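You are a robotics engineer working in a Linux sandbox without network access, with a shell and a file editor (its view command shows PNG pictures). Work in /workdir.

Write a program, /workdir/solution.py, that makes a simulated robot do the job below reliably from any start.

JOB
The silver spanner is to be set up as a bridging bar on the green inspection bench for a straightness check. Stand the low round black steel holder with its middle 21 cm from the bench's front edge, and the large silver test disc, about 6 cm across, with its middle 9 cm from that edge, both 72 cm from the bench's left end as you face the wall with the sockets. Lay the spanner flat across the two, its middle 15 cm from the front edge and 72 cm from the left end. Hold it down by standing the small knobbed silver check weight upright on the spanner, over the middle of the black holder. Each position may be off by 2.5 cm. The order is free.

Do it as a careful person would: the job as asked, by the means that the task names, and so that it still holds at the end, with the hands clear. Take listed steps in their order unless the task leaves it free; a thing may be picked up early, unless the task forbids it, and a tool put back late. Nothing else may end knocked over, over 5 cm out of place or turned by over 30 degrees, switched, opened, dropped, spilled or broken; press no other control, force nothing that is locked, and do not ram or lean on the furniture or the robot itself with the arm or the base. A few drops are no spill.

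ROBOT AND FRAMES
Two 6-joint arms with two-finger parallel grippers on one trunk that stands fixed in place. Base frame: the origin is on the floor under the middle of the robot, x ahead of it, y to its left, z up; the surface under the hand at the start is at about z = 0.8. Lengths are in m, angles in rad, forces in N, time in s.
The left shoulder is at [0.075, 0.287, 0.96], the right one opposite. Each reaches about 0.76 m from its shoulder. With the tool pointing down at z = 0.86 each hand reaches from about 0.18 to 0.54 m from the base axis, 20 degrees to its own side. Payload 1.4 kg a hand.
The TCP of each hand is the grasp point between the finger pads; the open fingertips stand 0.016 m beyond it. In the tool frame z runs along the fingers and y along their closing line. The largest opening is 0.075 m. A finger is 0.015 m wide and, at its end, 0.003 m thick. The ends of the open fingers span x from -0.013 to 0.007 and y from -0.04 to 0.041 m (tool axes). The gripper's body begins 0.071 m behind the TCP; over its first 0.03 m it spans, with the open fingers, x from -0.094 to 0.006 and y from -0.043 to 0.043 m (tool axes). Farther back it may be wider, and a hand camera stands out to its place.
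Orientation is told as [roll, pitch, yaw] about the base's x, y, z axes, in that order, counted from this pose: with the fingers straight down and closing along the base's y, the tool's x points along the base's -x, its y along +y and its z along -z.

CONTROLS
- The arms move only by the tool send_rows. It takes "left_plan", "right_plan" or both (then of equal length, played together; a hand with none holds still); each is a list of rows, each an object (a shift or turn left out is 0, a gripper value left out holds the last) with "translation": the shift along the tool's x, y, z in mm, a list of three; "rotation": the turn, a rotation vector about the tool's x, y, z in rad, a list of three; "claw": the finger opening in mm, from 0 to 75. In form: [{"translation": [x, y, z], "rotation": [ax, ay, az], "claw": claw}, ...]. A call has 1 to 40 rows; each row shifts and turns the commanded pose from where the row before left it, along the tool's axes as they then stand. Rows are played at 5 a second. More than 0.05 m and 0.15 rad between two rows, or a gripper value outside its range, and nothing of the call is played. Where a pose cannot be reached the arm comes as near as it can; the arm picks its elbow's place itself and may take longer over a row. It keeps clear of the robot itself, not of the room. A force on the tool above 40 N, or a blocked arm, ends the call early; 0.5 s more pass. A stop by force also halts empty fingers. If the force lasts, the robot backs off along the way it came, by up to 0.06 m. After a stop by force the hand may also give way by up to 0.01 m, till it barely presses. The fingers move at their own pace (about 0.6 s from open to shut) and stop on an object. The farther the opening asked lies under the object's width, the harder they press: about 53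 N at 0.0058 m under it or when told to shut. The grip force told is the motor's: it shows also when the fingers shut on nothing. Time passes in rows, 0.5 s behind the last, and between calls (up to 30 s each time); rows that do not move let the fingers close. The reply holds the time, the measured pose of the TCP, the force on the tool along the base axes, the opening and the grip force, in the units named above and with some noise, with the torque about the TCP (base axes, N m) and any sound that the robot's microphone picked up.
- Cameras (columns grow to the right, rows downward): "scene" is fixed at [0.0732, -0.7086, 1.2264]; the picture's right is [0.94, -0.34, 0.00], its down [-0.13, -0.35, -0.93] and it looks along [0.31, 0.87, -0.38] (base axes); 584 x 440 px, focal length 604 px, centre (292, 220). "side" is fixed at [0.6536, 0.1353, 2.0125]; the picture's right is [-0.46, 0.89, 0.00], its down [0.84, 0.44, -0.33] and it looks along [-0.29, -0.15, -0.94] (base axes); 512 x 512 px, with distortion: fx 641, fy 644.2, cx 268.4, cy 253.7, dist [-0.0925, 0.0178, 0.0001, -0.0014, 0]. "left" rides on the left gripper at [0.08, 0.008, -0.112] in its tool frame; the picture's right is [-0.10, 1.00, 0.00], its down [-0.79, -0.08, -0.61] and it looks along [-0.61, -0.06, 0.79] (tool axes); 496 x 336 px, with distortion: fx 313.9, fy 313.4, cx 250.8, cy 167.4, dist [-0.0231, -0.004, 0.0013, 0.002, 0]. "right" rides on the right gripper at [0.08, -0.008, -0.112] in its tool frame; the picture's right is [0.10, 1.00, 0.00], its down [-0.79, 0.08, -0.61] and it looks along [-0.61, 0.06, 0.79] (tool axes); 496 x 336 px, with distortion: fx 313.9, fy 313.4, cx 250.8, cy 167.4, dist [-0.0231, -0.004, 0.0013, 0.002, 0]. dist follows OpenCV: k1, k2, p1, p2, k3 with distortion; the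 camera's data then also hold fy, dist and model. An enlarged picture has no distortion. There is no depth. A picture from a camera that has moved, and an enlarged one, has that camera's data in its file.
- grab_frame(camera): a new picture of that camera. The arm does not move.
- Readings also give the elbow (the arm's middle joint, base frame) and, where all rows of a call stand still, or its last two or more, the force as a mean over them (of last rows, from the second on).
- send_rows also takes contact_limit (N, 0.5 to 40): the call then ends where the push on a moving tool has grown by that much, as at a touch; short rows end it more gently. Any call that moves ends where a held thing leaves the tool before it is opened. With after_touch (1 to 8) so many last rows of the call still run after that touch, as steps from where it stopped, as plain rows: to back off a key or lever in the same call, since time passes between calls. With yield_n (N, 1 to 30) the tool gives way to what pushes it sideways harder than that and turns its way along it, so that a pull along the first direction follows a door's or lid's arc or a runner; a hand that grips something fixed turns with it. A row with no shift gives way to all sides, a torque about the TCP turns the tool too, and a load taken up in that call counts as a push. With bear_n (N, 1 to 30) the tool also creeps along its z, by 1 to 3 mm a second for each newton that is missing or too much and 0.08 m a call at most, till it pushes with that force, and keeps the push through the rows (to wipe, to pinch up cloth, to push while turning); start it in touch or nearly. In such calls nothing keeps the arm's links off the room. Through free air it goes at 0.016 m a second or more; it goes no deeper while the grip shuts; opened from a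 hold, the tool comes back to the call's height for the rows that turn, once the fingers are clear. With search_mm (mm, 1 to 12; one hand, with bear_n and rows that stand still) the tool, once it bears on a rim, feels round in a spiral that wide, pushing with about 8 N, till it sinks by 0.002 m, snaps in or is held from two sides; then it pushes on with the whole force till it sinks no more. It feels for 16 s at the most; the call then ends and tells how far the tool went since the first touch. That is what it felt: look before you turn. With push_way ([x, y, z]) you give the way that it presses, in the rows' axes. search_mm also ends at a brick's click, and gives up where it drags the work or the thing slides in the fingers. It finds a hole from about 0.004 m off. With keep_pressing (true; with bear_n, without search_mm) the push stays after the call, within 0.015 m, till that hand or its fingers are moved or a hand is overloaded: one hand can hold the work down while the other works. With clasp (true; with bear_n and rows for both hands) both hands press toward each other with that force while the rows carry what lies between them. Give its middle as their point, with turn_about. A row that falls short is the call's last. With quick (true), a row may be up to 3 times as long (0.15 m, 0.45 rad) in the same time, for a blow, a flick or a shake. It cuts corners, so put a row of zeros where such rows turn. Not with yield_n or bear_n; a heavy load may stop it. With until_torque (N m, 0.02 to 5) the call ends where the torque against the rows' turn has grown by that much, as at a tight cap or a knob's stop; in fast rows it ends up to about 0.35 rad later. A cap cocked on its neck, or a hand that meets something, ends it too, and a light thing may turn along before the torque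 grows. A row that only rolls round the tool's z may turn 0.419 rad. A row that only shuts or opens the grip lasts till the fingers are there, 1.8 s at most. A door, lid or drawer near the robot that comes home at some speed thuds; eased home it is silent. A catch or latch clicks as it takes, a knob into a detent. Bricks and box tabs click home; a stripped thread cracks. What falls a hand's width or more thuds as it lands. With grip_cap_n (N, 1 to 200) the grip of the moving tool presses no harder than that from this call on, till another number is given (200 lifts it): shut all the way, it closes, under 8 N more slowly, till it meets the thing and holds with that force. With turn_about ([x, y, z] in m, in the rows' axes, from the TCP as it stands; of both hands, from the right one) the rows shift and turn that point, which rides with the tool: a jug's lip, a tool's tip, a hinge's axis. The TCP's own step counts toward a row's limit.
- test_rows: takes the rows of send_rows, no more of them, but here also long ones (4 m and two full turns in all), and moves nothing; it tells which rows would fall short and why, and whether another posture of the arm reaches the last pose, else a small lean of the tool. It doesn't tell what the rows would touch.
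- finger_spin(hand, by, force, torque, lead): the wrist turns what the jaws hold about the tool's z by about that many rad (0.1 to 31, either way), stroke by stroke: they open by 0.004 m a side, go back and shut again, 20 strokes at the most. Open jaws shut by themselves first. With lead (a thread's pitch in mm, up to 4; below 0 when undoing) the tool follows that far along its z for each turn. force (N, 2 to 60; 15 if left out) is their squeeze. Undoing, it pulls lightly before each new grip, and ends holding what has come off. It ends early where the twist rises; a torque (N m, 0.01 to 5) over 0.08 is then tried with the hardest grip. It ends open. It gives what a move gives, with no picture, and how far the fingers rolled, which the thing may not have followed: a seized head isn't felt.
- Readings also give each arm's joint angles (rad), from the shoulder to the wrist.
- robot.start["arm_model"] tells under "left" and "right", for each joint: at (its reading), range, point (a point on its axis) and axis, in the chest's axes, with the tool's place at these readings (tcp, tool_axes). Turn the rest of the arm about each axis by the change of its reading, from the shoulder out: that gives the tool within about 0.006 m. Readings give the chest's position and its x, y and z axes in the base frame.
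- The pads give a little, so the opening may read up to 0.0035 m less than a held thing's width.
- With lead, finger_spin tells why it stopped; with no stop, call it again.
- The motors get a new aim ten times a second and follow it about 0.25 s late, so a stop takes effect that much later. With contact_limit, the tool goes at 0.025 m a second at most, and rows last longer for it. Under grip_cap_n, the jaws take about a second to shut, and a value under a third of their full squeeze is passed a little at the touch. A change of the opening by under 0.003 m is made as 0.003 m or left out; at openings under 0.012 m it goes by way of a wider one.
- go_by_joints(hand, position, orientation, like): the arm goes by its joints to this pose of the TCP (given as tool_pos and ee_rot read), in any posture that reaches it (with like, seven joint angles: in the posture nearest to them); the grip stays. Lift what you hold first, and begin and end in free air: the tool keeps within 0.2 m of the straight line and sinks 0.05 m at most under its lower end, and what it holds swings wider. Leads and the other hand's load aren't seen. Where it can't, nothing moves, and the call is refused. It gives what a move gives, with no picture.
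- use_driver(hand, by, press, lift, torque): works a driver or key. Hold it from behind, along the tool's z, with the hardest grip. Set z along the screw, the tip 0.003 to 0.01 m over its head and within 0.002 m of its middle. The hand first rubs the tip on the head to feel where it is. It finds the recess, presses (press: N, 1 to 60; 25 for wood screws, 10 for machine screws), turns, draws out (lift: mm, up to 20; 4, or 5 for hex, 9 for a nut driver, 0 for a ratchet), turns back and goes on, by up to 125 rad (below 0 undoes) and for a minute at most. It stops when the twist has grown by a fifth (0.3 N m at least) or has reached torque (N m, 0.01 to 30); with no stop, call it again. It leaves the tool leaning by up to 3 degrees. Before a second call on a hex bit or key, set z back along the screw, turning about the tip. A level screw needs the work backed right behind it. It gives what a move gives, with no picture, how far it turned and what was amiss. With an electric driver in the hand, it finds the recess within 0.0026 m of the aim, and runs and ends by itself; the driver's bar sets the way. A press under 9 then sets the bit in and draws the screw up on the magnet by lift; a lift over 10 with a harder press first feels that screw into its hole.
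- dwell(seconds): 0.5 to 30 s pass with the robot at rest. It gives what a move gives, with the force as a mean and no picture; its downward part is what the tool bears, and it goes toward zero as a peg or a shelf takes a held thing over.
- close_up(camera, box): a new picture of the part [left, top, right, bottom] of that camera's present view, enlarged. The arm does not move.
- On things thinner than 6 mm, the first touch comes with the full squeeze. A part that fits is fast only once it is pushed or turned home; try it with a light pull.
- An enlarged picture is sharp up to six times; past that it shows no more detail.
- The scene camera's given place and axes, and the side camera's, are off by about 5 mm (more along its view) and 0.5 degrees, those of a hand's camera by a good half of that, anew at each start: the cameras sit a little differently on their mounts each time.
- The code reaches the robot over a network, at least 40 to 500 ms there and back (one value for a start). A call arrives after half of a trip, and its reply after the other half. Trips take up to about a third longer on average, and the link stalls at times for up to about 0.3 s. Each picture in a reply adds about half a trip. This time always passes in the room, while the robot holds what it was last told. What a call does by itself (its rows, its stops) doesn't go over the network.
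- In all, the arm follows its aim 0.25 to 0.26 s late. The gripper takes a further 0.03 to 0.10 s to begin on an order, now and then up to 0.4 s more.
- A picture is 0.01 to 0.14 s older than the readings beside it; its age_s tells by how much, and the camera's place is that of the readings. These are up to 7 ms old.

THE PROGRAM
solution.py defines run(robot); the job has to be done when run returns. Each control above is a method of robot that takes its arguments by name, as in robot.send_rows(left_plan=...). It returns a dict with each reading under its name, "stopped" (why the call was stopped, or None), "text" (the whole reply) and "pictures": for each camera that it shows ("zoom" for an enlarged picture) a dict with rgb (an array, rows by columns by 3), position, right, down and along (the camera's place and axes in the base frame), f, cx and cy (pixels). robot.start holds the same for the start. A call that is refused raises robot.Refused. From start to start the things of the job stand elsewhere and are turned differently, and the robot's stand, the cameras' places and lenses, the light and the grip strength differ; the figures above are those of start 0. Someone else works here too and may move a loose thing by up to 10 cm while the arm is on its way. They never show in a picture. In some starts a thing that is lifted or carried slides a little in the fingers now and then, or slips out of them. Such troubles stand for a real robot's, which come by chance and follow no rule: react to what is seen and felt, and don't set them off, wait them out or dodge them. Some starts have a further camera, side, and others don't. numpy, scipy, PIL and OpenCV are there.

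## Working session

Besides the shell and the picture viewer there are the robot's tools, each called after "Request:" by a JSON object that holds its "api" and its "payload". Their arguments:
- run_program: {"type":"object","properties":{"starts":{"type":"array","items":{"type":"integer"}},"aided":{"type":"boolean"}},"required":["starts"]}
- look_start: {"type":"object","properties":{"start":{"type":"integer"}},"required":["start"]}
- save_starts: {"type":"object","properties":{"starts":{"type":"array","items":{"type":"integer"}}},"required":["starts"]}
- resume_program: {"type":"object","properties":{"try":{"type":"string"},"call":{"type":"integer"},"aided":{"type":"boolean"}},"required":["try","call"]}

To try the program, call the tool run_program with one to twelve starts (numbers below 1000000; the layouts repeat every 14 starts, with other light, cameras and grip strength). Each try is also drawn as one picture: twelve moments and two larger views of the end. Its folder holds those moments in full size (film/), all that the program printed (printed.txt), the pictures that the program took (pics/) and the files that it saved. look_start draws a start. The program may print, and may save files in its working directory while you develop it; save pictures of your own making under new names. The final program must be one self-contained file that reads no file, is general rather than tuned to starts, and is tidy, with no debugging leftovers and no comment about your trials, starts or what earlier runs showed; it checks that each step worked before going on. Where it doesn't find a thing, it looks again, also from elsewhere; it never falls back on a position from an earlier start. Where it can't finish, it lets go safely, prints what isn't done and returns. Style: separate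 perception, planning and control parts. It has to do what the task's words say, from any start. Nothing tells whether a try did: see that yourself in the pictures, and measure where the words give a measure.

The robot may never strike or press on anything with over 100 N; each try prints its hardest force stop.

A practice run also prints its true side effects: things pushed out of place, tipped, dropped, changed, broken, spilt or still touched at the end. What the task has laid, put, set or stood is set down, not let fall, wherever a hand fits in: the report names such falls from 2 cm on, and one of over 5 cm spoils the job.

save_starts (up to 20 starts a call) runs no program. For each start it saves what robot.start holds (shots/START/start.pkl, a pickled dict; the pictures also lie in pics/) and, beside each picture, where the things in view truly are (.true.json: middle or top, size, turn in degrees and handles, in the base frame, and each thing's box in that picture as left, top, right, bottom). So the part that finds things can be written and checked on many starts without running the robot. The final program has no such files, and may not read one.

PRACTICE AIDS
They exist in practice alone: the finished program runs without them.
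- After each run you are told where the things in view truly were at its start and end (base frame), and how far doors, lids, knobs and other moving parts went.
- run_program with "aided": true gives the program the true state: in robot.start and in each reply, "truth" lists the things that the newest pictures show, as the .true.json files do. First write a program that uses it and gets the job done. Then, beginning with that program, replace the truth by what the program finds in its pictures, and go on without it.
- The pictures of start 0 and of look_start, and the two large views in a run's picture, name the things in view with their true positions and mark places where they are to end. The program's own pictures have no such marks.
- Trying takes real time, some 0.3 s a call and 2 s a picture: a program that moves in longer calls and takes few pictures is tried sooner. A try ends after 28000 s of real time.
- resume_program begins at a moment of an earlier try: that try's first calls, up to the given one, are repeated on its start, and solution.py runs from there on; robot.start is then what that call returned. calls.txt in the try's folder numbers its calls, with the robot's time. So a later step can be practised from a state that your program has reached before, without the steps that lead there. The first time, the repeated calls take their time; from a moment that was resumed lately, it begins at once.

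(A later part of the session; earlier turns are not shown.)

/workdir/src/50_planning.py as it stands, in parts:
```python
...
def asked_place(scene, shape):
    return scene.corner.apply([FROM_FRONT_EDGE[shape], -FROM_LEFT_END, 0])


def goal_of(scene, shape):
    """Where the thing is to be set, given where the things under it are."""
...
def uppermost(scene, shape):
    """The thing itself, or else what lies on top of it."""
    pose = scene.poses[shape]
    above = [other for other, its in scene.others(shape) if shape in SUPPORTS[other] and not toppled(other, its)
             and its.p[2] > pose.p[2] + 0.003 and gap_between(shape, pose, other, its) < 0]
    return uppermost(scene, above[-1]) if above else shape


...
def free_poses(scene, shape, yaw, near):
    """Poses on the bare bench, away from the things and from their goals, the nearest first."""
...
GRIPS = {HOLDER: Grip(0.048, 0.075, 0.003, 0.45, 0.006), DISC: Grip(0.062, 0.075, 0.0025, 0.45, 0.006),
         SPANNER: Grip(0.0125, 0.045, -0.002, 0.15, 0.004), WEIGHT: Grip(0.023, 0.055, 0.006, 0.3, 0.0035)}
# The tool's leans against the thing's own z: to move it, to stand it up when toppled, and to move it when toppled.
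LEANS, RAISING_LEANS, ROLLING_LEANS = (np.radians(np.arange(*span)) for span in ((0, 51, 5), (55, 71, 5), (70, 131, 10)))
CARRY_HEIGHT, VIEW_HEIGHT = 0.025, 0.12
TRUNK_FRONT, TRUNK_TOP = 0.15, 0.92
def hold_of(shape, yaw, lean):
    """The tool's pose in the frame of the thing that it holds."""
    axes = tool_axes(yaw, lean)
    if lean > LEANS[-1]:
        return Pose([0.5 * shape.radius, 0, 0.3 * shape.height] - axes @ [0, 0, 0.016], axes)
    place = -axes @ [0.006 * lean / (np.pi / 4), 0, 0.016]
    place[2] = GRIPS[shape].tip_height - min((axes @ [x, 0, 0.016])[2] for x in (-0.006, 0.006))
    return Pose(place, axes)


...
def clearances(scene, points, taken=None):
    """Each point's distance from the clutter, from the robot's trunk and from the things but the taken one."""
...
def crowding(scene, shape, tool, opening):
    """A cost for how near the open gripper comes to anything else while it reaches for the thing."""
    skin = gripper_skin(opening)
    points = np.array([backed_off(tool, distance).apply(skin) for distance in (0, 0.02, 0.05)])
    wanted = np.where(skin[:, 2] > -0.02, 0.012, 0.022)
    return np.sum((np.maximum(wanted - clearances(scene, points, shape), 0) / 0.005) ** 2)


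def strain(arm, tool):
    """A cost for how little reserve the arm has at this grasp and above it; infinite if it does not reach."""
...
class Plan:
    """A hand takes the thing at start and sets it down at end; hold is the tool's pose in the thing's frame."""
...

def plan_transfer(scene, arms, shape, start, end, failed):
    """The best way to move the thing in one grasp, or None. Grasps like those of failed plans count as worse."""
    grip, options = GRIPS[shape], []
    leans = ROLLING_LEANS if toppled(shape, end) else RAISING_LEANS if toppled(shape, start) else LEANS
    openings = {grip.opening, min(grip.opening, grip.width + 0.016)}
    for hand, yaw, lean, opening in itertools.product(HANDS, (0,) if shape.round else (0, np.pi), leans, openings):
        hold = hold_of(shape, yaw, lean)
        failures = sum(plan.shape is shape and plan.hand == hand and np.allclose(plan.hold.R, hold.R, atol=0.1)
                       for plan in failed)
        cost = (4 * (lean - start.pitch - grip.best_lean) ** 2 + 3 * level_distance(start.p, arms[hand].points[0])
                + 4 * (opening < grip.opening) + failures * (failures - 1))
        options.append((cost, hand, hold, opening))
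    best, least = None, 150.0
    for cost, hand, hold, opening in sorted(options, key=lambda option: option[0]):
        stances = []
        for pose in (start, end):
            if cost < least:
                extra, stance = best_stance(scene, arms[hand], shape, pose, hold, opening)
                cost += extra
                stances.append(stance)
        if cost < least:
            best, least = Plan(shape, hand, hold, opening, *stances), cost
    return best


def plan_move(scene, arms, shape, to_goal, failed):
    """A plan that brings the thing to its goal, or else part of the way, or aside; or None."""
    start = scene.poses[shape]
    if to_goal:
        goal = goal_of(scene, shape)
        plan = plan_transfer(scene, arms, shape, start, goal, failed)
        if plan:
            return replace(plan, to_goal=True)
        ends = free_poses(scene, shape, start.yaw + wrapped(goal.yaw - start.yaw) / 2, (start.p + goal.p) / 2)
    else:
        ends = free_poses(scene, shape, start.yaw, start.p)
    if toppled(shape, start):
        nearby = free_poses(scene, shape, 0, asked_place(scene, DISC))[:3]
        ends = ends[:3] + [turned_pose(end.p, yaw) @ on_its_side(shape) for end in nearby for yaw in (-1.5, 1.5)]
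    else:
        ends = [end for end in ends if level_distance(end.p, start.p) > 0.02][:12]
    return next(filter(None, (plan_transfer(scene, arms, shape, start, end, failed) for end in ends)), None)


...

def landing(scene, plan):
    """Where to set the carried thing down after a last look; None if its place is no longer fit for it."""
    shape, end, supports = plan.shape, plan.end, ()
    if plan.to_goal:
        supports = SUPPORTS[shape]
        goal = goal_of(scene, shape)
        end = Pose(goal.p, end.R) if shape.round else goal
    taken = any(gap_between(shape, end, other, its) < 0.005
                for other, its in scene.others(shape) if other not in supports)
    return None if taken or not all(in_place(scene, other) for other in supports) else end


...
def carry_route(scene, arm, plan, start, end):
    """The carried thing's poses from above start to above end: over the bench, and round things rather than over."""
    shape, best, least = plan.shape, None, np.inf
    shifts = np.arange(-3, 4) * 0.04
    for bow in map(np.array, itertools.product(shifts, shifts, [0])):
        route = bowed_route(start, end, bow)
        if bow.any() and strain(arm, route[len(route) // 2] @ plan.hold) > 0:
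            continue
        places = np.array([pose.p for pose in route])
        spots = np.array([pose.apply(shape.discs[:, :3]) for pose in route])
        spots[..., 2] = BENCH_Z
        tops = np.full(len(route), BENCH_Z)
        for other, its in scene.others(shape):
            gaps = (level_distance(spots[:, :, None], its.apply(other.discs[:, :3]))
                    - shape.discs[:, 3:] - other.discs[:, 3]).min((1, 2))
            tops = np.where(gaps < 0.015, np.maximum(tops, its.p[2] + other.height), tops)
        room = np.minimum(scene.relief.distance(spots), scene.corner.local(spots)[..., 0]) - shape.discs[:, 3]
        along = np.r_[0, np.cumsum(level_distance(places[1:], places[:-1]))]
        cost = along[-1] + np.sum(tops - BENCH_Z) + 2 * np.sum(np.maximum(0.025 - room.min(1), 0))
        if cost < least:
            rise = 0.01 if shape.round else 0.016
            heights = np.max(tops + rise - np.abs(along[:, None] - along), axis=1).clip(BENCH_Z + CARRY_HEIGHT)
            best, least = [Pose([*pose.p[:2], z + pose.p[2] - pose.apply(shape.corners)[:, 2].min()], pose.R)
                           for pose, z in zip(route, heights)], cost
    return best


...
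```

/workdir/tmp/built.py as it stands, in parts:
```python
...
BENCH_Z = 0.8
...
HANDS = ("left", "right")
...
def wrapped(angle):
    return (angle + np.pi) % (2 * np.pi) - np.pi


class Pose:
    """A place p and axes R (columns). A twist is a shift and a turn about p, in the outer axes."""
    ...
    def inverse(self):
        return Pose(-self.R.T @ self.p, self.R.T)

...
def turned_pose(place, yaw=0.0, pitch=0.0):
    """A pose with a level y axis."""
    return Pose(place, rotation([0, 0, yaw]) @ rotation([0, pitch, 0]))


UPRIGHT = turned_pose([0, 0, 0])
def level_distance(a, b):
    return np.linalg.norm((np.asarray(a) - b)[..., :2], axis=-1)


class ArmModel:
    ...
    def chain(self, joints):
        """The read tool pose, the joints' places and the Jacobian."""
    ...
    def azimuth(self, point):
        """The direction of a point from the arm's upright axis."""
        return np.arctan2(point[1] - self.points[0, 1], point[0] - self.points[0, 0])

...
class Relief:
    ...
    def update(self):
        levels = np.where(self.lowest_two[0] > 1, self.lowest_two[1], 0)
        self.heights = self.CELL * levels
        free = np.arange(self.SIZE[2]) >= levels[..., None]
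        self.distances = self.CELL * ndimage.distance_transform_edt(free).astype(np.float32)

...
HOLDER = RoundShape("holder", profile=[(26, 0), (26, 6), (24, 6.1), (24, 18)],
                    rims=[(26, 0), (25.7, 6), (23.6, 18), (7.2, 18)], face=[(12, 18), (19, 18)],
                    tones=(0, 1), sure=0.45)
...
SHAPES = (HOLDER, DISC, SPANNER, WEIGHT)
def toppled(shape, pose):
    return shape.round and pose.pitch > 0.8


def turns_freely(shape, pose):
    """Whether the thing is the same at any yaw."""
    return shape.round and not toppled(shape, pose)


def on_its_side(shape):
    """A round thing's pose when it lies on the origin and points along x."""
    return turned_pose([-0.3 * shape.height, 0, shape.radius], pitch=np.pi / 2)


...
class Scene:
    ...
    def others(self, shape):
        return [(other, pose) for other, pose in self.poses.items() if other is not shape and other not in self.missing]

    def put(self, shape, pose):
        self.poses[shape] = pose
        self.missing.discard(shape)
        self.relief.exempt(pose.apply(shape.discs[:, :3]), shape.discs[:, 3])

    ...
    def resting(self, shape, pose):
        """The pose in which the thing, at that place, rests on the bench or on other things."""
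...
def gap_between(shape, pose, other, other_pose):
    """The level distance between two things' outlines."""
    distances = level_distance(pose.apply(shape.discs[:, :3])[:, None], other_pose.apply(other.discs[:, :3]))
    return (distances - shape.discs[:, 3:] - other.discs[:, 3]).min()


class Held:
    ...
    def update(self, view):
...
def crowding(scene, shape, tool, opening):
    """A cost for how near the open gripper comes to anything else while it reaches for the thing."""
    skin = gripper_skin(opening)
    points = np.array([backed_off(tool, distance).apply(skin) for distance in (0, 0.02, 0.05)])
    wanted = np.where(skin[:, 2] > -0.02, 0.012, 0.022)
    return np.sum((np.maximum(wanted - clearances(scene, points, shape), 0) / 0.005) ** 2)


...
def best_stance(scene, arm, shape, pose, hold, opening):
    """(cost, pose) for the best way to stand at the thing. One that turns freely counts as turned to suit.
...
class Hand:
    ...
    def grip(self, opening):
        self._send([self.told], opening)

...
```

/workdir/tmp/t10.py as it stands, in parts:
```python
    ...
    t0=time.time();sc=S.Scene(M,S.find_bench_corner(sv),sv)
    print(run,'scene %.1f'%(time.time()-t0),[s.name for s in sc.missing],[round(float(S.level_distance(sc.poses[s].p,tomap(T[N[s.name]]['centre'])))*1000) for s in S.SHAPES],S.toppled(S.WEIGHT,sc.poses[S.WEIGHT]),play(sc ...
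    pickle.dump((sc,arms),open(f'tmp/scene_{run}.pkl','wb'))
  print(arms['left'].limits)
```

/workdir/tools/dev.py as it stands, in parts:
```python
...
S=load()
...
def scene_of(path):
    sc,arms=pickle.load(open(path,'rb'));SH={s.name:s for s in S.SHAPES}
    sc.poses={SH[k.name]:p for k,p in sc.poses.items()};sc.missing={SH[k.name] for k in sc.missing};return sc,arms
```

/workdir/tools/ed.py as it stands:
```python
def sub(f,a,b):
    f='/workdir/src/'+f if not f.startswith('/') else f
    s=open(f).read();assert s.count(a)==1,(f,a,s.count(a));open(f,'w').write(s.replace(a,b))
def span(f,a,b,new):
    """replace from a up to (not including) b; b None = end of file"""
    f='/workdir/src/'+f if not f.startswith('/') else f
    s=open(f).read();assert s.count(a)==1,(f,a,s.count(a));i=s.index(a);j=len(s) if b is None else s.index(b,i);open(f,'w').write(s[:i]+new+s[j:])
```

```bash
cd /workdir && PYTHONPATH=tools python3 - <<'E'
from ed import *
f='50_planning.py'
span(f,"# The tool's leans against","CARRY_HEIGHT, V",'''LEANS, RAISING_LEANS = np.radians(np.arange(0, 51, 5)), np.radians([-35, -30, -25, -20])
''')
span(f,"    if lean > LEANS[-1]:\n        return Pose([0.5","    place = -axes","")
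sub(f,'''"""The tool's pose in the frame of the thing that it holds."""''','''"""The tool's pose when it holds a thing that rests on the origin."""''')
span(f,"    leans = ROLLING_LEANS","        failures = sum",'''    raising = toppled(shape, start) and not toppled(shape, end)
    posture = on_its_side(shape) if toppled(shape, start) else UPRIGHT
    yaws = (0,) if turns_freely(shape, end) else (0, np.pi)
    openings = {grip.opening, min(grip.opening, grip.width + 0.016)}
    for hand, yaw, lean, opening in itertools.product(HANDS, yaws, RAISING_LEANS if raising else LEANS, openings):
        hold = posture.inverse() @ hold_of(shape, yaw, lean)
''')
sub(f,"4 * (lean - start.pitch - grip.best_lean) ** 2","4 * (lean - (-0.6 if raising else grip.best_lean)) ** 2")
span(f,"    if to_goal:\n        goal = goal_of(scene, shape)\n        plan =","    return next(filter(None, (plan_transfer",'''    yaw, near = start.yaw, start.p
    if to_goal:
        goal = goal_of(scene, shape)
        plan = plan_transfer(scene, arms, shape, start, goal, failed)
        if plan:
            return replace(plan, to_goal=True)
        yaw, near = start.yaw + wrapped(goal.yaw - start.yaw) / 2, (start.p + goal.p) / 2
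    if toppled(shape, start):
        ends = free_poses(scene, shape, 0, asked_place(scene, HOLDER))[:4]
        ends += [turned_pose(end.p, arm.azimuth(end.p) + turn) @ on_its_side(shape)
                 for end in ends[:2] for arm in arms.values() for turn in (-1.85, 1.85)]
    else:
        ends = [end for end in free_poses(scene, shape, yaw, near) if level_distance(end.p, start.p) > 0.02][:12]
''')
sub(f,'''        if bow.any() and strain(arm, route[len(route) // 2] @ plan.hold) > 0:
            continue
''','')
sub(f,'''        if cost < least:
            rise =''','''        if cost < least:
            cost += sum(min(1.0, 0.005 * strain(arm, route[len(route) * k // 6] @ plan.hold)) for k in range(1, 6))
        if cost < least:
            rise =''')
sub(f,"    for bow in map(np.array, itertools.product(shifts, shifts, [0])):","    for bow in sorted(map(np.array, itertools.product(shifts, shifts, [0])), key=np.linalg.norm):")
f='/workdir/tmp/t10.py'
sub(f,"    pickle.dump((sc,arms),open(f'tmp/scene_{run}.pkl','wb'))\n","")
sub(f,"    print(run,'scene","    pickle.dump((sc,arms),open(f'tmp/scene_{run}.pkl','wb'))\n    print(run,'scene")
E
export OMP_NUM_THREADS=1 OPENBLAS_NUM_THREADS=1
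timeout 400 python3 tmp/fuzz.py top 40 > tmp/f1.txt 2>&1; cat tmp/f1.txt; python3 tmp/t10.py | cut -c1-120
```

```text
2 007_start2 weight [493. -60.] yaw 16 w~r l100 o39 | w~r l105 o55 | w~r l105 o55 | w~r l105 o55 | w~r l105 o55 | w~r l105 o55 | w~r l105 o55 | w~r l105 o55 | w~r l105 o55 | w~r l105 o55 | LOOP
4 007_start5 weight [ 600. -206.] yaw 83 s~r l15 o45 | h~r l25 o75 | h~r l25 o75 | h~r l25 o75 | h~r l25 o75 | h~r l25 o75 | h~r l25 o75 | h~r l25 o75 | h~r l25 o75 | h~r l25 o75 | LOOP
5 007_start6 weight [471. -36.] yaw 15 w~r l105 o55 | w~r l105 o55 | w~r l105 o55 | w~r l105 o55 | w~r l105 o55 | w~r l105 o55 | w~r l105 o55 | w~r l105 o55 | w~r l105 o55 | w~r l105 o55 | LOOP
9 007_start2 weight [ 546. -165.] yaw 44 w~r l105 o55 | w~r l105 o55 | w~r l105 o55 | w~r l105 o55 | w~r l105 o55 | w~r l105 o55 | w~r l105 o55 | w~r l105 o55 | w~r l105 o55 | w~r l105 o55 | LOOP
11 007_start5 weight [500. -24.] yaw -159 w~r l75 o55 | w~r l75 o55 | w~r l75 o55 | w~r l75 o55 | w~r l75 o55 | w~r l75 o55 | w~r l75 o55 | w~r l75 o55 | w~r l75 o55 | w~r l75 o55 | LOOP
12 007_start6 weight [ 500. -172.] yaw -18 w~r l105 o55 | w~r l105 o55 | w~r l105 o55 | w~r l105 o55 | w~r l105 o55 | w~r l105 o55 | w~r l105 o55 | w~r l105 o55 | w~r l105 o55 | w~r l105 o55 | LOOP
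13 007_start7 weight [ 497. -156.] yaw -161 w~r l85 o55 | w~r l75 o55 | w~r l75 o55 | w~r l75 o55 | w~r l75 o55 | w~r l75 o55 | w~r l75 o55 | w~r l75 o55 | w~r l75 o55 | w~r l75 o55 | LOOP
16 007_start2 weight [462. -12.] yaw -0 w~r l105 o55 | w~r l105 o55 | w~r l105 o55 | w~r l105 o55 | w~r l105 o55 | w~r l105 o55 | w~r l105 o55 | w~r l105 o55 | w~r l105 o55 | w~r l105 o55 | LOOP
18 007_start5 weight [519. -66.] yaw 76 w~r l110 o55 | w~r l105 o55 | w~r l105 o55 | w~r l105 o55 | w~r l105 o55 | w~r l105 o55 | w~r l105 o55 | w~r l105 o55 | w~r l105 o55 | w~r l105 o55 | LOOP
19 007_start6 weight [ 616. -193.] yaw 82 s~r l15 o45 | h~r l25 o75 | NOPLAN weight
20 007_start7 weight [521. -11.] yaw -175 w~r l70 o55 | w~r l75 o55 | w~r l75 o55 | w~r l75 o55 | w~r l75 o55 | w~r l75 o55 | w~r l75 o55 | w~r l75 o55 | w~r l75 o55 | w~r l75 o55 | LOOP
25 007_start5 weight [446. -63.] yaw 41 w~r l100 o55 | w~r l105 o55 | w~r l105 o55 | w~r l105 o55 | w~r l105 o55 | w~r l105 o55 | w~r l105 o55 | w~r l105 o55 | w~r l105 o55 | w~r l105 o55 | LOOP
26 007_start6 weight [465. -61.] yaw -174 w~r l75 o39 | w~r l75 o55 | w~r l75 o55 | w~r l75 o55 | w~r l75 o55 | w~r l75 o55 | w~r l75 o55 | w~r l75 o55 | w~r l75 o55 | w~r l75 o55 | LOOP
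27 007_start7 weight [366. -33.] yaw -156 w~r l75 o55 | w~r l75 o55 | w~r l75 o55 | w~r l75 o55 | w~r l75 o55 | w~r l75 o55 | w~r l75 o55 | w~r l75 o55 | w~r l75 o55 | w~r l75 o55 | LOOP
30 007_start2 weight [461. -47.] yaw 46 w~r l105 o55 | w~r l105 o55 | w~r l105 o55 | w~r l105 o55 | w~r l105 o55 | w~r l105 o55 | w~r l105 o55 | w~r l105 o55 | w~r l105 o55 | w~r l105 o55 | LOOP
32 007_start5 weight [560. -25.] yaw -128 w~r l60 o55 | w~r l75 o55 | w~r l75 o55 | w~r l75 o55 | w~r l75 o55 | w~r l75 o55 | w~r l75 o55 | w~r l75 o55 | w~r l75 o55 | w~r l75 o55 | LOOP
33 007_start6 weight [533. -21.] yaw -164 w~r l65 o55 | w~r l75 o55 | w~r l75 o55 | w~r l75 o55 | w~r l75 o55 | w~r l75 o55 | w~r l75 o55 | w~r l75 o55 | w~r l75 o55 | w~r l75 o55 | LOOP
37 007_start2 weight [546. -92.] yaw -56 w~r l120 o39 | w~r l105 o55 | w~r l105 o55 | w~r l105 o55 | w~r l105 o55 | w~r l105 o55 | w~r l105 o55 | w~r l105 o55 | w~r l105 o55 | w~r l105 o55 | LOOP
39 007_start5 weight [600. -49.] yaw 60 w~r l130 o55 | w~r l105 o55 | w~r l105 o55 | w~r l105 o55 | w~r l105 o55 | w~r l105 o55 | w~r l105 o55 | w~r l105 o55 | w~r l105 o55 | w~r l105 o55 | LOOP
top shown 19 of 40 lens [ 0  0  9 12  1  0  0  0  0  0  0 18]
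007_start0 scene 15.0 [] [2, 1, 0, 2] False ['h>r l45 o75', 'd>r l25 o75', 's>l l10 o45', 'w>r l15 o55']
007_start2 scene 14.5 [] [1, 1, 0, 2] False ['h>r l30 o75', 'w~r l15 o55', 'd>r l25 o75', 's>l l25 o45', 'w>r l15 o55']
007_start3 scene 14.0 [] [1, 1, 1, 3] False ['h>r l35 o75', 'd>r l45 o75', 's>l l10 o45', 'w>r l20 o55']
007_start5 scene 11.5 [] [1, 1, 1, 3] False ['h>r l40 o75', 'd>r l50 o75', 's>r l25 o45', 'w>r l20 o55']
007_start6 scene 14.9 [] [1, 2, 1, 2] False ['h>l l50 o75', 'd>r l45 o75', 's>l l35 o45', 'w>r l25 o55']
007_start7 scene 15.4 [] [0, 1, 1, 2] False ['h>l l25 o75', 'd>r l40 o75', 's>l l15 o45', 'w>r l10 o55']
006_start1 scene 20.3 [] [1, 1, 0, 2] False ['h>l l25 o75', 'd>r l25 o75', 's>l l10 o45', 'w>r l15 o55']
[[-2.6 -1.5  0.  -1.5  0.  -2.1]
 [ 3.   2.1  3.1  1.5  3.1  2.1]]
```

```bash
cd /workdir && cat > tmp/t11.py <<'E'
import sys;sys.path.insert(0,'tools')
from dev import *
sc,arms=scene_of('tmp/scene_007_start2.pkl');W=S.WEIGHT
for sh in S.SHAPES[:3]: sc.put(sh,sc.resting(sh,S.goal_of(sc,sh)))
sc.relief.update();arm=arms['right'];side=S.on_its_side(W)
for e in S.free_poses(sc,W,0,S.asked_place(sc,S.HOLDER))[:4]:
    hold=side.inverse()@S.hold_of(W,0,np.radians(-30))
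    c,st=S.best_stance(sc,arm,W,e,hold,.055)
    print(e.p*1000,'az %.0f'%np.degrees(arm.azimuth(e.p)),'end',c,[(t,round(S.crowding(sc,W,p@hold,.055)),S.strain(arm,p@hold)) for t in (-1.85,-1.6,1.6,1.85) for p in [S.turned_pose(e.p,arm.azimuth(e.p)+t)@side]])
E
python3 tmp/t11.py
```

```text
[ 480.  -193.1  800. ] az 14 end 0.019842088996539786 [(-1.85, 0, 0.0), (-1.6, 0, 0.0), (1.6, 85, 0.0), (1.85, 72, 0.0)]
[481.1 -13.1 800. ] az 34 end 0.16181775739127738 [(-1.85, 43, 0.0), (-1.6, 63, inf), (1.6, 0, inf), (1.85, 0, 0.0)]
[ 510.  -193.3  800. ] az 13 end 0.017320225013207066 [(-1.85, 0, 0.0), (-1.6, 73, 0.0), (1.6, 26, 0.0), (1.85, 68, 0.0)]
[511.1 -13.3 800. ] az 32 end 0.176650270647905 [(-1.85, 64, 0.0), (-1.6, 61, inf), (1.6, 0, inf), (1.85, 0, 0.0)]
```

```bash
cd /workdir && PYTHONPATH=tools python3 - <<'E'
from ed import *
f='50_planning.py'
sub(f,'''    wanted = np.where(skin[:, 2] > -0.02, 0.012, 0.022)
    return np.sum((np.maximum(wanted - clearances(scene, points, shape), 0) / 0.005) ** 2)
''','''    room, wanted = clearances(scene, points, shape), np.where(skin[:, 2] > -0.02, 0.012, 0.022)
    return np.sum((np.maximum(wanted - room, 0) / 0.005) ** 2 + 50 * (room < 0.002))
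''')
span(f,"def plan_transfer(","def landing",'''class Planner:
    """Plans the next move at no more than a given cost. Grasps like those of failed plans count as worse."""

    def __init__(self, scene, arms, failed, limit):
        self.scene, self.arms, self.failed, self.limit = scene, arms, failed, limit

    def grasps(self, shape, start, end):
        """(cost, hand, hold, opening) of the grasps that come into question, the cheapest first."""
        grip, options = GRIPS[shape], []
        raising = toppled(shape, start) and not toppled(shape, end)
        leans, best_lean = (RAISING_LEANS, RAISING_LEANS[0]) if raising else (LEANS, grip.best_lean)
        posture = on_its_side(shape) if toppled(shape, start) else UPRIGHT
        yaws = (0,) if turns_freely(shape, end) else (0, np.pi)
        openings = {grip.opening, min(grip.opening, grip.width + 0.016)}
        for hand, yaw, lean, opening in itertools.product(HANDS, yaws, leans, openings):
            hold = posture.inverse() @ hold_of(shape, yaw, lean)
            failures = sum(plan.shape is shape and plan.hand == hand and np.allclose(plan.hold.R, hold.R, atol=0.1)
                           for plan in self.failed)
            cost = (4 * (lean - best_lean) ** 2 + 3 * level_distance(start.p, self.arms[hand].points[0])
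                    + 4 * (opening < grip.opening) + failures * (failures - 1))
            options.append((cost, hand, hold, opening))
        return sorted(options, key=lambda option: option[0])

    def transfer(self, shape, start, end):
        """The best way to move the thing in one grasp, or None."""
        best, least = None, self.limit
        for cost, hand, hold, opening in self.grasps(shape, start, end):
            stances = []
            for pose in (start, end):
                if cost < least:
                    extra, stance = best_stance(self.scene, self.arms[hand], shape, pose, hold, opening)
                    cost += extra
                    stances.append(stance)
            if cost < least:
                best, least = Plan(shape, hand, hold, opening, *stances), cost
        return best

    def first(self, shape, start, ends):
        return next(filter(None, (self.transfer(shape, start, end) for end in ends)), None)

    def aside(self, shape, yaw, near):
        start = self.scene.poses[shape]
        ends = [end for end in free_poses(self.scene, shape, yaw, near) if level_distance(end.p, start.p) > 0.02]
        return self.first(shape, start, ends[:10])

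    def raising(self, shape):
        """A plan that stands a toppled thing on its foot, or else lays it so that this can be done next."""
        start, spots = self.scene.poses[shape], free_poses(self.scene, shape, 0, asked_place(self.scene, HOLDER))[:4]
        laid = (turned_pose(spot.p, arm.azimuth(spot.p) + turn) @ on_its_side(shape)
                for spot in spots for arm in self.arms.values() for turn in (-1.85, 1.85))
        return self.first(shape, start, itertools.chain(spots, (pose for pose in laid if self.first(shape, pose, spots))))

    def move(self, shape, to_goal):
        """A plan that brings the thing to its goal, or else part of the way, or aside; or None."""
        start = self.scene.poses[shape]
        if toppled(shape, start):
            return self.raising(shape)
        if not to_goal:
            return self.aside(shape, start.yaw, start.p)
        goal = goal_of(self.scene, shape)
        plan = self.transfer(shape, start, goal)
        if plan:
            return replace(plan, to_goal=True)
        return self.aside(shape, start.yaw + wrapped(goal.yaw - start.yaw) / 2, (start.p + goal.p) / 2)

    def making_room(self, shape):
        """A plan that takes a close neighbour of the thing away, or None."""
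        pose = self.scene.poses[shape]
        gaps = {other: gap_between(shape, pose, other, its) for other, its in self.scene.others(shape)}
        neighbours = (uppermost(self.scene, other) for other in sorted(gaps, key=gaps.get) if gaps[other] < 0.04)
        return next(filter(None, (self.move(other, False) for other in neighbours if other is not shape)), None)


def plan_next(scene, arms, move, failed):
    """A roomy plan for that move, or else a tight one, or else one that makes room for it; or None."""
    scene.relief.update()
    roomy, tight = (Planner(scene, arms, failed, limit) for limit in (30, 150))
    return roomy.move(*move) or tight.move(*move) or tight.making_room(move[0])


''')
E
export OMP_NUM_THREADS=1 OPENBLAS_NUM_THREADS=1
timeout 550 python3 tmp/fuzz.py top 40 > tmp/f1.txt 2>&1 & timeout 550 python3 tmp/fuzz.py move 90 > tmp/f2.txt 2>&1; wait; cut -c1-170 tmp/f1.txt tmp/f2.txt
```

```text
4 007_start5 weight [ 600. -206.] yaw 83 NOPLAN weight
5 007_start6 weight [471. -36.] yaw 15 NOPLAN weight
12 007_start6 weight [ 500. -172.] yaw -18 NOPLAN weight
19 007_start6 weight [ 616. -193.] yaw 82 NOPLAN weight
top shown 4 of 40 lens [ 0  4  7 27  0  2]
move shown 0 of 90 lens [ 0  0  0  0 70 19  1]
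```

```bash
cd /workdir && PYTHONPATH=tools python3 - <<'E'
from ed import *
f='50_planning.py'
sub(f,"        start, spots = self.scene.poses[shape], free_poses(self.scene, shape, 0, asked_place(self.scene, HOLDER))[:4]\n","        start = self.scene.poses[shape]\n        spots = free_poses(self.scene, shape, 0, [RAISING_X, start.p[1], BENCH_Z])[:5]\n")
sub(f,"CARRY_HEIGHT, VIEW_HEIGHT =","RAISING_X = 0.45\nCARRY_HEIGHT, VIEW_HEIGHT =")
E
export OMP_NUM_THREADS=1 OPENBLAS_NUM_THREADS=1
timeout 550 python3 tmp/fuzz.py top 60 1 > tmp/f1.txt 2>&1 & timeout 550 python3 tmp/fuzz.py spin 50 > tmp/f2.txt 2>&1; wait; cut -c1-170 tmp/f1.txt tmp/f2.txt
```

```text
6 007_start7 weight [ 381. -164.] yaw 90 w~r l105 o55 IKFAIL | w~r l55 o55 | w>r l15 o55
12 007_start6 weight [ 594. -177.] yaw 109 s~r l15 o45 t11 | h~r l25 o75 t10 | NOPLAN weight
26 007_start6 weight [ 628. -147.] yaw -87 NOPLAN weight
32 007_start5 weight [625. -58.] yaw 105 NOPLAN weight
40 007_start6 weight [ 609. -192.] yaw -71 NOPLAN weight
top shown 5 of 60 lens [ 0  3 11 45  0  1]
26 007_start6 spanner [576.  28.] yaw -97 h>l l50 o75 | d>r l45 o75 | h~r l25 o75 t5 | h>r l25 o75 | h~r l25 o75 t5 | h>r l25 o75 | h~r l25 o75 t5 | h>r l25 o75 | h~r l25
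46 007_start5 spanner [562.  19.] yaw -114 s~r l40 o45 | h>r l40 o75 | d>r l50 o75 | NOPLAN spanner
spin shown 2 of 50 lens [ 0  0  0  0 27 17  5  0  0  0  0  1]
```

```bash
cd /workdir && cat build.sh && wc -l src/* && ./build.sh dev && wc -l solution.py && cat src/00_head.py src/10_geometry.py
```

```text
#!/bin/sh
cd /workdir
if [ "$1" = dev ]; then cat src/[0-9]*.py tools/recorder.py > solution.py; else cat src/[0-9]*.py > solution.py; fi
python3 -c "import ast;ast.parse(open('solution.py').read())" && wc -l solution.py
   26 src/00_head.py
  191 src/10_geometry.py
  148 src/20_views.py
  190 src/25_map.py
  114 src/30_bench.py
  227 src/35_things.py
  171 src/40_scene.py
  409 src/50_planning.py
  113 src/60_control.py
  222 src/70_job.py
 1811 total
1862 solution.py
1862 solution.py
"""Set up a spanner as a bridging bar on the inspection bench.

The hands' cameras survey the bench. The scratches on its top tie the pictures
together, which calibrates both arms and gives a map. The bench's front edge and
left end fix the places of the holder, the disc, the spanner and the weight.
Each thing is measured again from close by, taken, carried low, set down and
checked.

Parts, in this order: geometry, perception, planning, control, the job.
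Lengths are in m and angles in rad.
"""
import contextlib
import itertools
from dataclasses import dataclass, replace

import cv2
import numpy as np
from scipy import ndimage, optimize
from scipy.spatial.transform import Rotation

BENCH_Z = 0.8
UP = np.array([0.0, 0.0, 1.0])
HANDS = ("left", "right")
FULL_OPENING = 0.075


# ----------------------------------------------------------------------------
# Geometry
# ----------------------------------------------------------------------------

FINGERS_DOWN = np.diag([-1.0, 1.0, -1.0])
MOVING_JOINTS = [0, 1, 3, 4, 5, 6]


def rotation(vector):
    return cv2.Rodrigues(np.asarray(vector, float))[0]


def rotation_vector(matrix):
    sine = 0.5 * np.array([matrix[2, 1] - matrix[1, 2], matrix[0, 2] - matrix[2, 0],
                           matrix[1, 0] - matrix[0, 1]])
    size = np.linalg.norm(sine)
    angle = np.arctan2(size, 0.5 * (np.trace(matrix) - 1))
    if angle > 3.0:
        return Rotation.from_matrix(matrix).as_rotvec()
    return sine * (angle / size) if size > 1e-12 else sine


def nearest_rotation(columns):
    return Rotation.from_matrix(np.array(columns, float).T).as_matrix()


def tool_axes(yaw, lean):
    """Tool axes with a level closing line; lean swings the fingers from down to ahead."""
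    return rotation([0, 0, yaw]) @ rotation([0, -lean, 0]) @ FINGERS_DOWN


def heading(yaw):
    return np.array([np.cos(yaw), np.sin(yaw), 0.0])


def wrapped(angle):
    return (angle + np.pi) % (2 * np.pi) - np.pi


class Pose:
    """A place p and axes R (columns). A twist is a shift and a turn about p, in the outer axes."""

    def __init__(self, p, R=None):
        self.p = np.array(p, float)
        self.R = np.eye(3) if R is None else R

    def __matmul__(self, inner):
        return Pose(self.p + self.R @ inner.p, self.R @ inner.R)

    def inverse(self):
        return Pose(-self.R.T @ self.p, self.R.T)

    def apply(self, points):
        return np.asarray(points) @ self.R.T + self.p

    def local(self, points):
        return (np.asarray(points) - self.p) @ self.R

    def shifted(self, shift):
        return Pose(self.p + shift, self.R)

    def twisted(self, twist):
        return Pose(self.p + twist[:3], rotation(twist[3:]) @ self.R)

    def twist_to(self, other):
        return np.concatenate([other.p - self.p, rotation_vector(other.R @ self.R.T)])

    def toward(self, other, share):
        return self.twisted(share * self.twist_to(other))

    @property
    def yaw(self):
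        return np.arctan2(-self.R[0, 1], self.R[1, 1])

    @property
    def pitch(self):
        return np.arctan2(-self.R[2, 0], self.R[2, 2])


def turned_pose(place, yaw=0.0, pitch=0.0):
    """A pose with a level y axis."""
    return Pose(place, rotation([0, 0, yaw]) @ rotation([0, pitch, 0]))


UPRIGHT = turned_pose([0, 0, 0])


def level_distance(a, b):
    return np.linalg.norm((np.asarray(a) - b)[..., :2], axis=-1)


class ArmModel:
    """An arm's kinematics, and a linear model of how its true tool pose differs from the read one.

    The model's terms are joint offsets, sag of the three pitch joints, an offset
    of the tool and an offset of the arm's base.
    """

    TERM_SPREAD = np.concatenate([np.full(6, 0.03), [0.02, 0.03, 0.05], np.full(3, 0.005), np.full(3, 0.06),
                                  np.full(3, 0.012), np.full(3, 0.01)])

    def __init__(self, start, hand):
        given = start["arm_model"][hand]
        chest = Pose(start["chest position"], nearest_rotation(start["chest axes"]))
        self.home = np.array(given["at"])[MOVING_JOINTS]
        self.limits = np.array(given["range"])[MOVING_JOINTS].T
        self.points = chest.apply(np.array(given["point"])[MOVING_JOINTS])
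        axes = np.array(given["axis"])[MOVING_JOINTS] @ chest.R.T
        self.axes = axes / np.linalg.norm(axes, axis=1, keepdims=True)
        self.tool = chest @ Pose(given["tcp"], nearest_rotation(given["tool_axes"]))
        self.terms = np.zeros(len(self.TERM_SPREAD))
        self.residue = np.zeros(6)

    def chain(self, joints):
        """The read tool pose, the joints' places and the Jacobian."""
        link = Pose(np.zeros(3))
        points, axes = np.empty((6, 3)), np.empty((6, 3))
        for i in range(6):
            points[i], axes[i] = link.p + link.R @ self.points[i], link.R @ self.axes[i]
            turn = rotation(self.axes[i] * (joints[i] - self.home[i]))
            link = link @ Pose(self.points[i] - turn @ self.points[i], turn)
        tool = link @ self.tool
        return tool, points, np.vstack([np.cross(axes, tool.p - points).T, axes.T])

    @staticmethod
    def _basis(tool, points, jacobian):
        basis = np.zeros((6, len(ArmModel.TERM_SPREAD)))
        basis[:, :6] = jacobian
        basis[:, 6:9] = jacobian[:, 1:4] * jacobian[2, 1:4]
        basis[:3, 9:12] = basis[3:, 12:15] = tool.R
        basis[:3, 15:18] = basis[3:, 18:21] = np.eye(3)
        basis[:3, 18:21] = np.cross(np.eye(3), tool.p - points[1]).T
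        return basis

    def error_basis(self, joints):
        """The tool's twist for a unit of each term."""
        return self._basis(*self.chain(joints))

    def error(self, joints):
        return self.error_basis(joints) @ self.terms + self.residue

    def read_pose(self, joints):
        return self.chain(joints)[0]

    def true_pose(self, joints):
        return self.read_pose(joints).twisted(self.error(joints))

    def solve(self, pose, seed, margin=0.04, slack=0.0):
        """The joint angles near seed that truly put the tool at pose, or within slack of it; or None."""
        joints = np.array(seed, float)
        weights = np.array([1, 1, 1, 0.2, 0.2, 0.2])
        before = np.inf
        for step in range(40):
            tool, points, jacobian = self.chain(joints)
            tool = tool.twisted(self._basis(tool, points, jacobian) @ self.terms + self.residue)
            miss = weights * tool.twist_to(pose)
            size = np.linalg.norm(miss)
            if size < 1e-4:
                return joints
            if step > 6 and size > 0.97 * before:
                break
            before = size
            jacobian = weights[:, None] * jacobian
            change = np.linalg.solve(jacobian.T @ jacobian + 2e-5 * np.eye(6), jacobian.T @ miss)
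            joints = joints + change * min(1.0, 0.5 / np.abs(change).max())
            joints = np.clip(joints, self.limits[0] + margin, self.limits[1] - margin)
        return joints if size < slack else None

    def azimuth(self, point):
        """The direction of a point from the arm's upright axis."""
        return np.arctan2(point[1] - self.points[0, 1], point[0] - self.points[0, 0])

    def facing(self, point):
        """The start posture, turned toward a point."""
        return np.r_[self.azimuth(point), self.home[1:5], 0.0]


def finger_corners(opening, side):
    """Corners of a convex body round one finger, in the tool frame; side is 1 or -1."""
    inner = opening / 2
    return np.array([[x, side * (inner + out), z]
                     for z, xs, outs in ((0.016, (-0.007, 0.007), (0.0, 0.003)),
                                         (-0.071, (-0.094, 0.007), (0.0, 0.024)))
                     for x in xs for out in outs])


def body_corners(opening):
    half = max(0.043, opening / 2 + 0.024)
    return np.array(list(itertools.product((-0.094, 0.017), (-half, half), (-0.069, -0.101))))
```

```bash
cd /workdir && cat src/70_job.py
```

```text
# ----------------------------------------------------------------------------
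# Control: moving one thing
# ----------------------------------------------------------------------------

class Errand:
    """A hand that hovers over a thing takes it and sets it down as planned, and checks each step."""

    def __init__(self, scene, hand, plan):
        self.scene, self.hand, self.plan = scene, hand, plan
        self.shape, self.grip = plan.shape, GRIPS[plan.shape]
        self.held = None

    def run(self):
        try:
            self.reach()
            self.take()
            self.carry(self.plan.start, self.plan.end)
            end = landing(self.scene, self.plan)
            if end is None or not self.set_down(end):
                self.carry(self.plan.end, self.plan.start)
                self.set_down(self.plan.start)
                raise Trouble(f"the place for the {self.shape.name} is not as expected")
            self.note_place()
        finally:
            self.let_go()

    def lying(self):
        """The thing's pose as last seen; one that turns freely counts as turned as in the plan."""
        pose = self.scene.poses[self.shape]
        return Pose(pose.p, self.plan.start.R) if turns_freely(self.shape, pose) else pose

    def tool_for(self, pose):
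        return pose @ self.held.on_tool.inverse()

    def carried(self):
        return self.hand.tool @ self.held.on_tool

    def reach(self):
        """Bring the open fingers round the thing, measuring it again on the way."""
        for distance in (0.025, 0.006):
            seen = self.shape in self.scene.observe(self.hand.view(), [self.shape])
            change = self.plan.start.twist_to(self.lying())
            if not seen or np.linalg.norm(change[:3]) > 0.012 or np.linalg.norm(change[3:]) > 0.25:
                raise Trouble(f"the {self.shape.name} is not where it was seen")
            self.hand.settle(backed_off(self.lying() @ self.plan.hold, distance), 0.008)
        grasp = self.lying() @ self.plan.hold
        if self.lying().p[2] + self.grip.tip_height < BENCH_Z:
            self.hand.lower(grasp, 0.012)
        else:
            self.hand.move(grasp, 0.002, touching=True)
        if np.linalg.norm(self.hand.tool.p - grasp.p) > 0.008:
            raise Trouble(f"the fingers did not get round the {self.shape.name}")

    def take(self):
        self.hand.grip(0)
        self.held = Held(self.shape, Pose(self.hand.tool.local(self.lying().p) * [1, 0, 1], self.plan.hold.R.T))
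        self.check_hold()

    def check_hold(self):
        """The opening must be the thing's width; a new view, which is returned, tells how it sits in the fingers."""
        if abs(self.hand.opening - self.grip.width) > 0.004:
            raise Trouble(f"the {self.shape.name} is not properly in the fingers")
        view = self.hand.view()
        self.held.update(view)
        return view

    def carry(self, start, end):
        """Lift the thing, bring it over end and look at that place."""
        route = carry_route(self.scene, self.hand.arm, self.plan, start, end)
        self.hand.settle(self.tool_for(route[0]), 0.008, tolerance=0.004)
        self.check_hold()
        for leg in np.array_split(route[1:], 1 + len(route) // 8):
            self.hand.follow([self.tool_for(pose) for pose in leg[::-2][::-1]])
        self.scene.observe(self.check_hold(), held=self.held)

    def set_down(self, end):
        """Lower the thing until it is borne, again if it comes down off its place; tells whether it is at its height."""
        for _ in range(3):
            self.hand.settle(self.tool_for(end.shifted(0.008 * UP)), 0.005)
            self.check_hold()
            borne = self.hand.lower(self.tool_for(end), 0.018) and self.carried().p[2] < end.p[2] + 0.01
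            if borne and level_distance(self.carried().p, end.p) < self.grip.accuracy:
                break
        return borne

    def note_place(self):
        self.scene.put(self.shape, self.scene.resting(self.shape, self.carried()))
        self.held = None

    def let_go(self):
        """Open the hand and draw it back. What it still holds after trouble is lowered first."""
        if self.held:
            with contextlib.suppress(Trouble):
                if self.hand.opening > 0.003:
                    self.hand.lower(self.hand.tool, 0.08)
            self.note_place()
        self.hand.grip(self.plan.opening)
        self.hand.move(backed_off(self.hand.tool, np.clip(BENCH_Z + 0.09 - self.hand.tool.p[2], 0, 0.06)), 0.012)


# ----------------------------------------------------------------------------
# Control: the job
# ----------------------------------------------------------------------------

class Job:
    MOST_ERRANDS = 30

    def __init__(self, robot):
        self.hands = {name: Hand(robot, name) for name in HANDS}
        self.arms = {name: hand.arm for name, hand in self.hands.items()}
        self.scene, self.failed = None, []

    def travel(self, hand, pose, opening):
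        route = travel_route(self.scene, hand.arm, hand.joints, pose, max(opening, hand.opening))
        if route is None:
            raise Trouble(f"the {hand.name} arm does not reach")
        hand.travel(route, opening)

    def park(self, hand):
        if np.linalg.norm(hand.tool.p - PARKED[hand.name].p) > 0.08:
            self.travel(hand, PARKED[hand.name], FULL_OPENING)

    def go(self, name, pose, opening=FULL_OPENING):
        """Bring an empty hand to a pose in free air, with the other one out of its way."""
        for other in HANDS:
            if other != name:
                self.park(self.hands[other])
        self.travel(self.hands[name], pose, opening)

    def views_from(self, places):
        """A view from each (hand, pose) that can be got to."""
        for name, pose in places:
            try:
                self.go(name, pose)
            except Trouble as trouble:
                print(trouble)
            else:
                yield self.hands[name].view()

    def survey(self):
        """Calibrate the hands, map the bench and find what stands on it."""
        views = []
        for places in survey_rounds():
            newest = list(self.views_from(places))
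            for name, hand in self.hands.items():
                calibrate_camera(hand.camera, [view for view in newest if view.hand == name])
            views += newest
            bench_map = BenchMap(views)
            corner = find_bench_corner(views)
            if corner is not None:
                self.scene = Scene(bench_map, corner, views)
                return
        raise Trouble("the bench's front edge and left end were not found")

    def inspect(self, shapes, first_hand):
        """Measure these things from above, from up to three places; what none of them shows is missing."""
        unseen, spot = set(shapes), np.mean([self.scene.poses[shape].p for shape in shapes], axis=0)
        for view in itertools.islice(self.views_from(vantage_points(self.arms, spot, first_hand)), 3):
            self.scene.missing -= unseen
            unseen -= set(self.scene.observe(view, unseen))
            if not unseen:
                return
        self.scene.missing |= unseen

    def search(self, shape):
        """Look for a missing thing round its last place, then all over the bench."""
        last, views = self.scene.poses.get(shape), []
        for view in self.views_from(vantage_points(self.arms, last.p) if last else ()):
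            views.append(view)
            self.scene.observe(view)
            if self.scene.find(shape, views[-4:], last.p):
                return
        for places in survey_rounds():
            views = list(self.views_from(places))
            for view in views:
                self.scene.observe(view)
            if self.scene.find(shape, views):
                return
        raise Trouble(f"the {shape.name} was not found")

    def move(self, plan):
        shape = plan.shape
        try:
            self.go(plan.hand, backed_off(plan.start @ plan.hold, 0.06), plan.opening)
            Errand(self.scene, self.hands[plan.hand], plan).run()
        except Trouble as trouble:
            print(f"{trouble}; looking again")
            self.failed.append(plan)
        on_bridge = level_distance(self.scene.poses[shape].p, asked_place(self.scene, shape)) < 0.05
        under = [other for other in SUPPORTS[shape] if on_bridge and other not in self.scene.missing]
        self.inspect([shape] + under, plan.hand)

    def work(self):
        self.survey()
        for _ in range(self.MOST_ERRANDS):
            for shape in SHAPES:
                if shape in self.scene.missing:
                    self.search(shape)
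            move = next_move(self.scene)
            if move is None:
                return
            plan = plan_next(self.scene, self.arms, move, self.failed)
            if plan is None:
                raise Trouble(f"no grasp was found for the {move[0].name}")
            self.move(plan)

    def run(self):
        try:
            self.work()
        except Trouble as trouble:
            print(trouble)
        for hand in self.hands.values():
            with contextlib.suppress(Trouble):
                self.park(hand)
        undone = [shape.name for shape in SHAPES if self.scene is None or not in_place(self.scene, shape)]
        print("Not in place: " + ", ".join(undone) if undone else "The bridging bar is set up.")


def run(robot):
    Job(robot).run()
```

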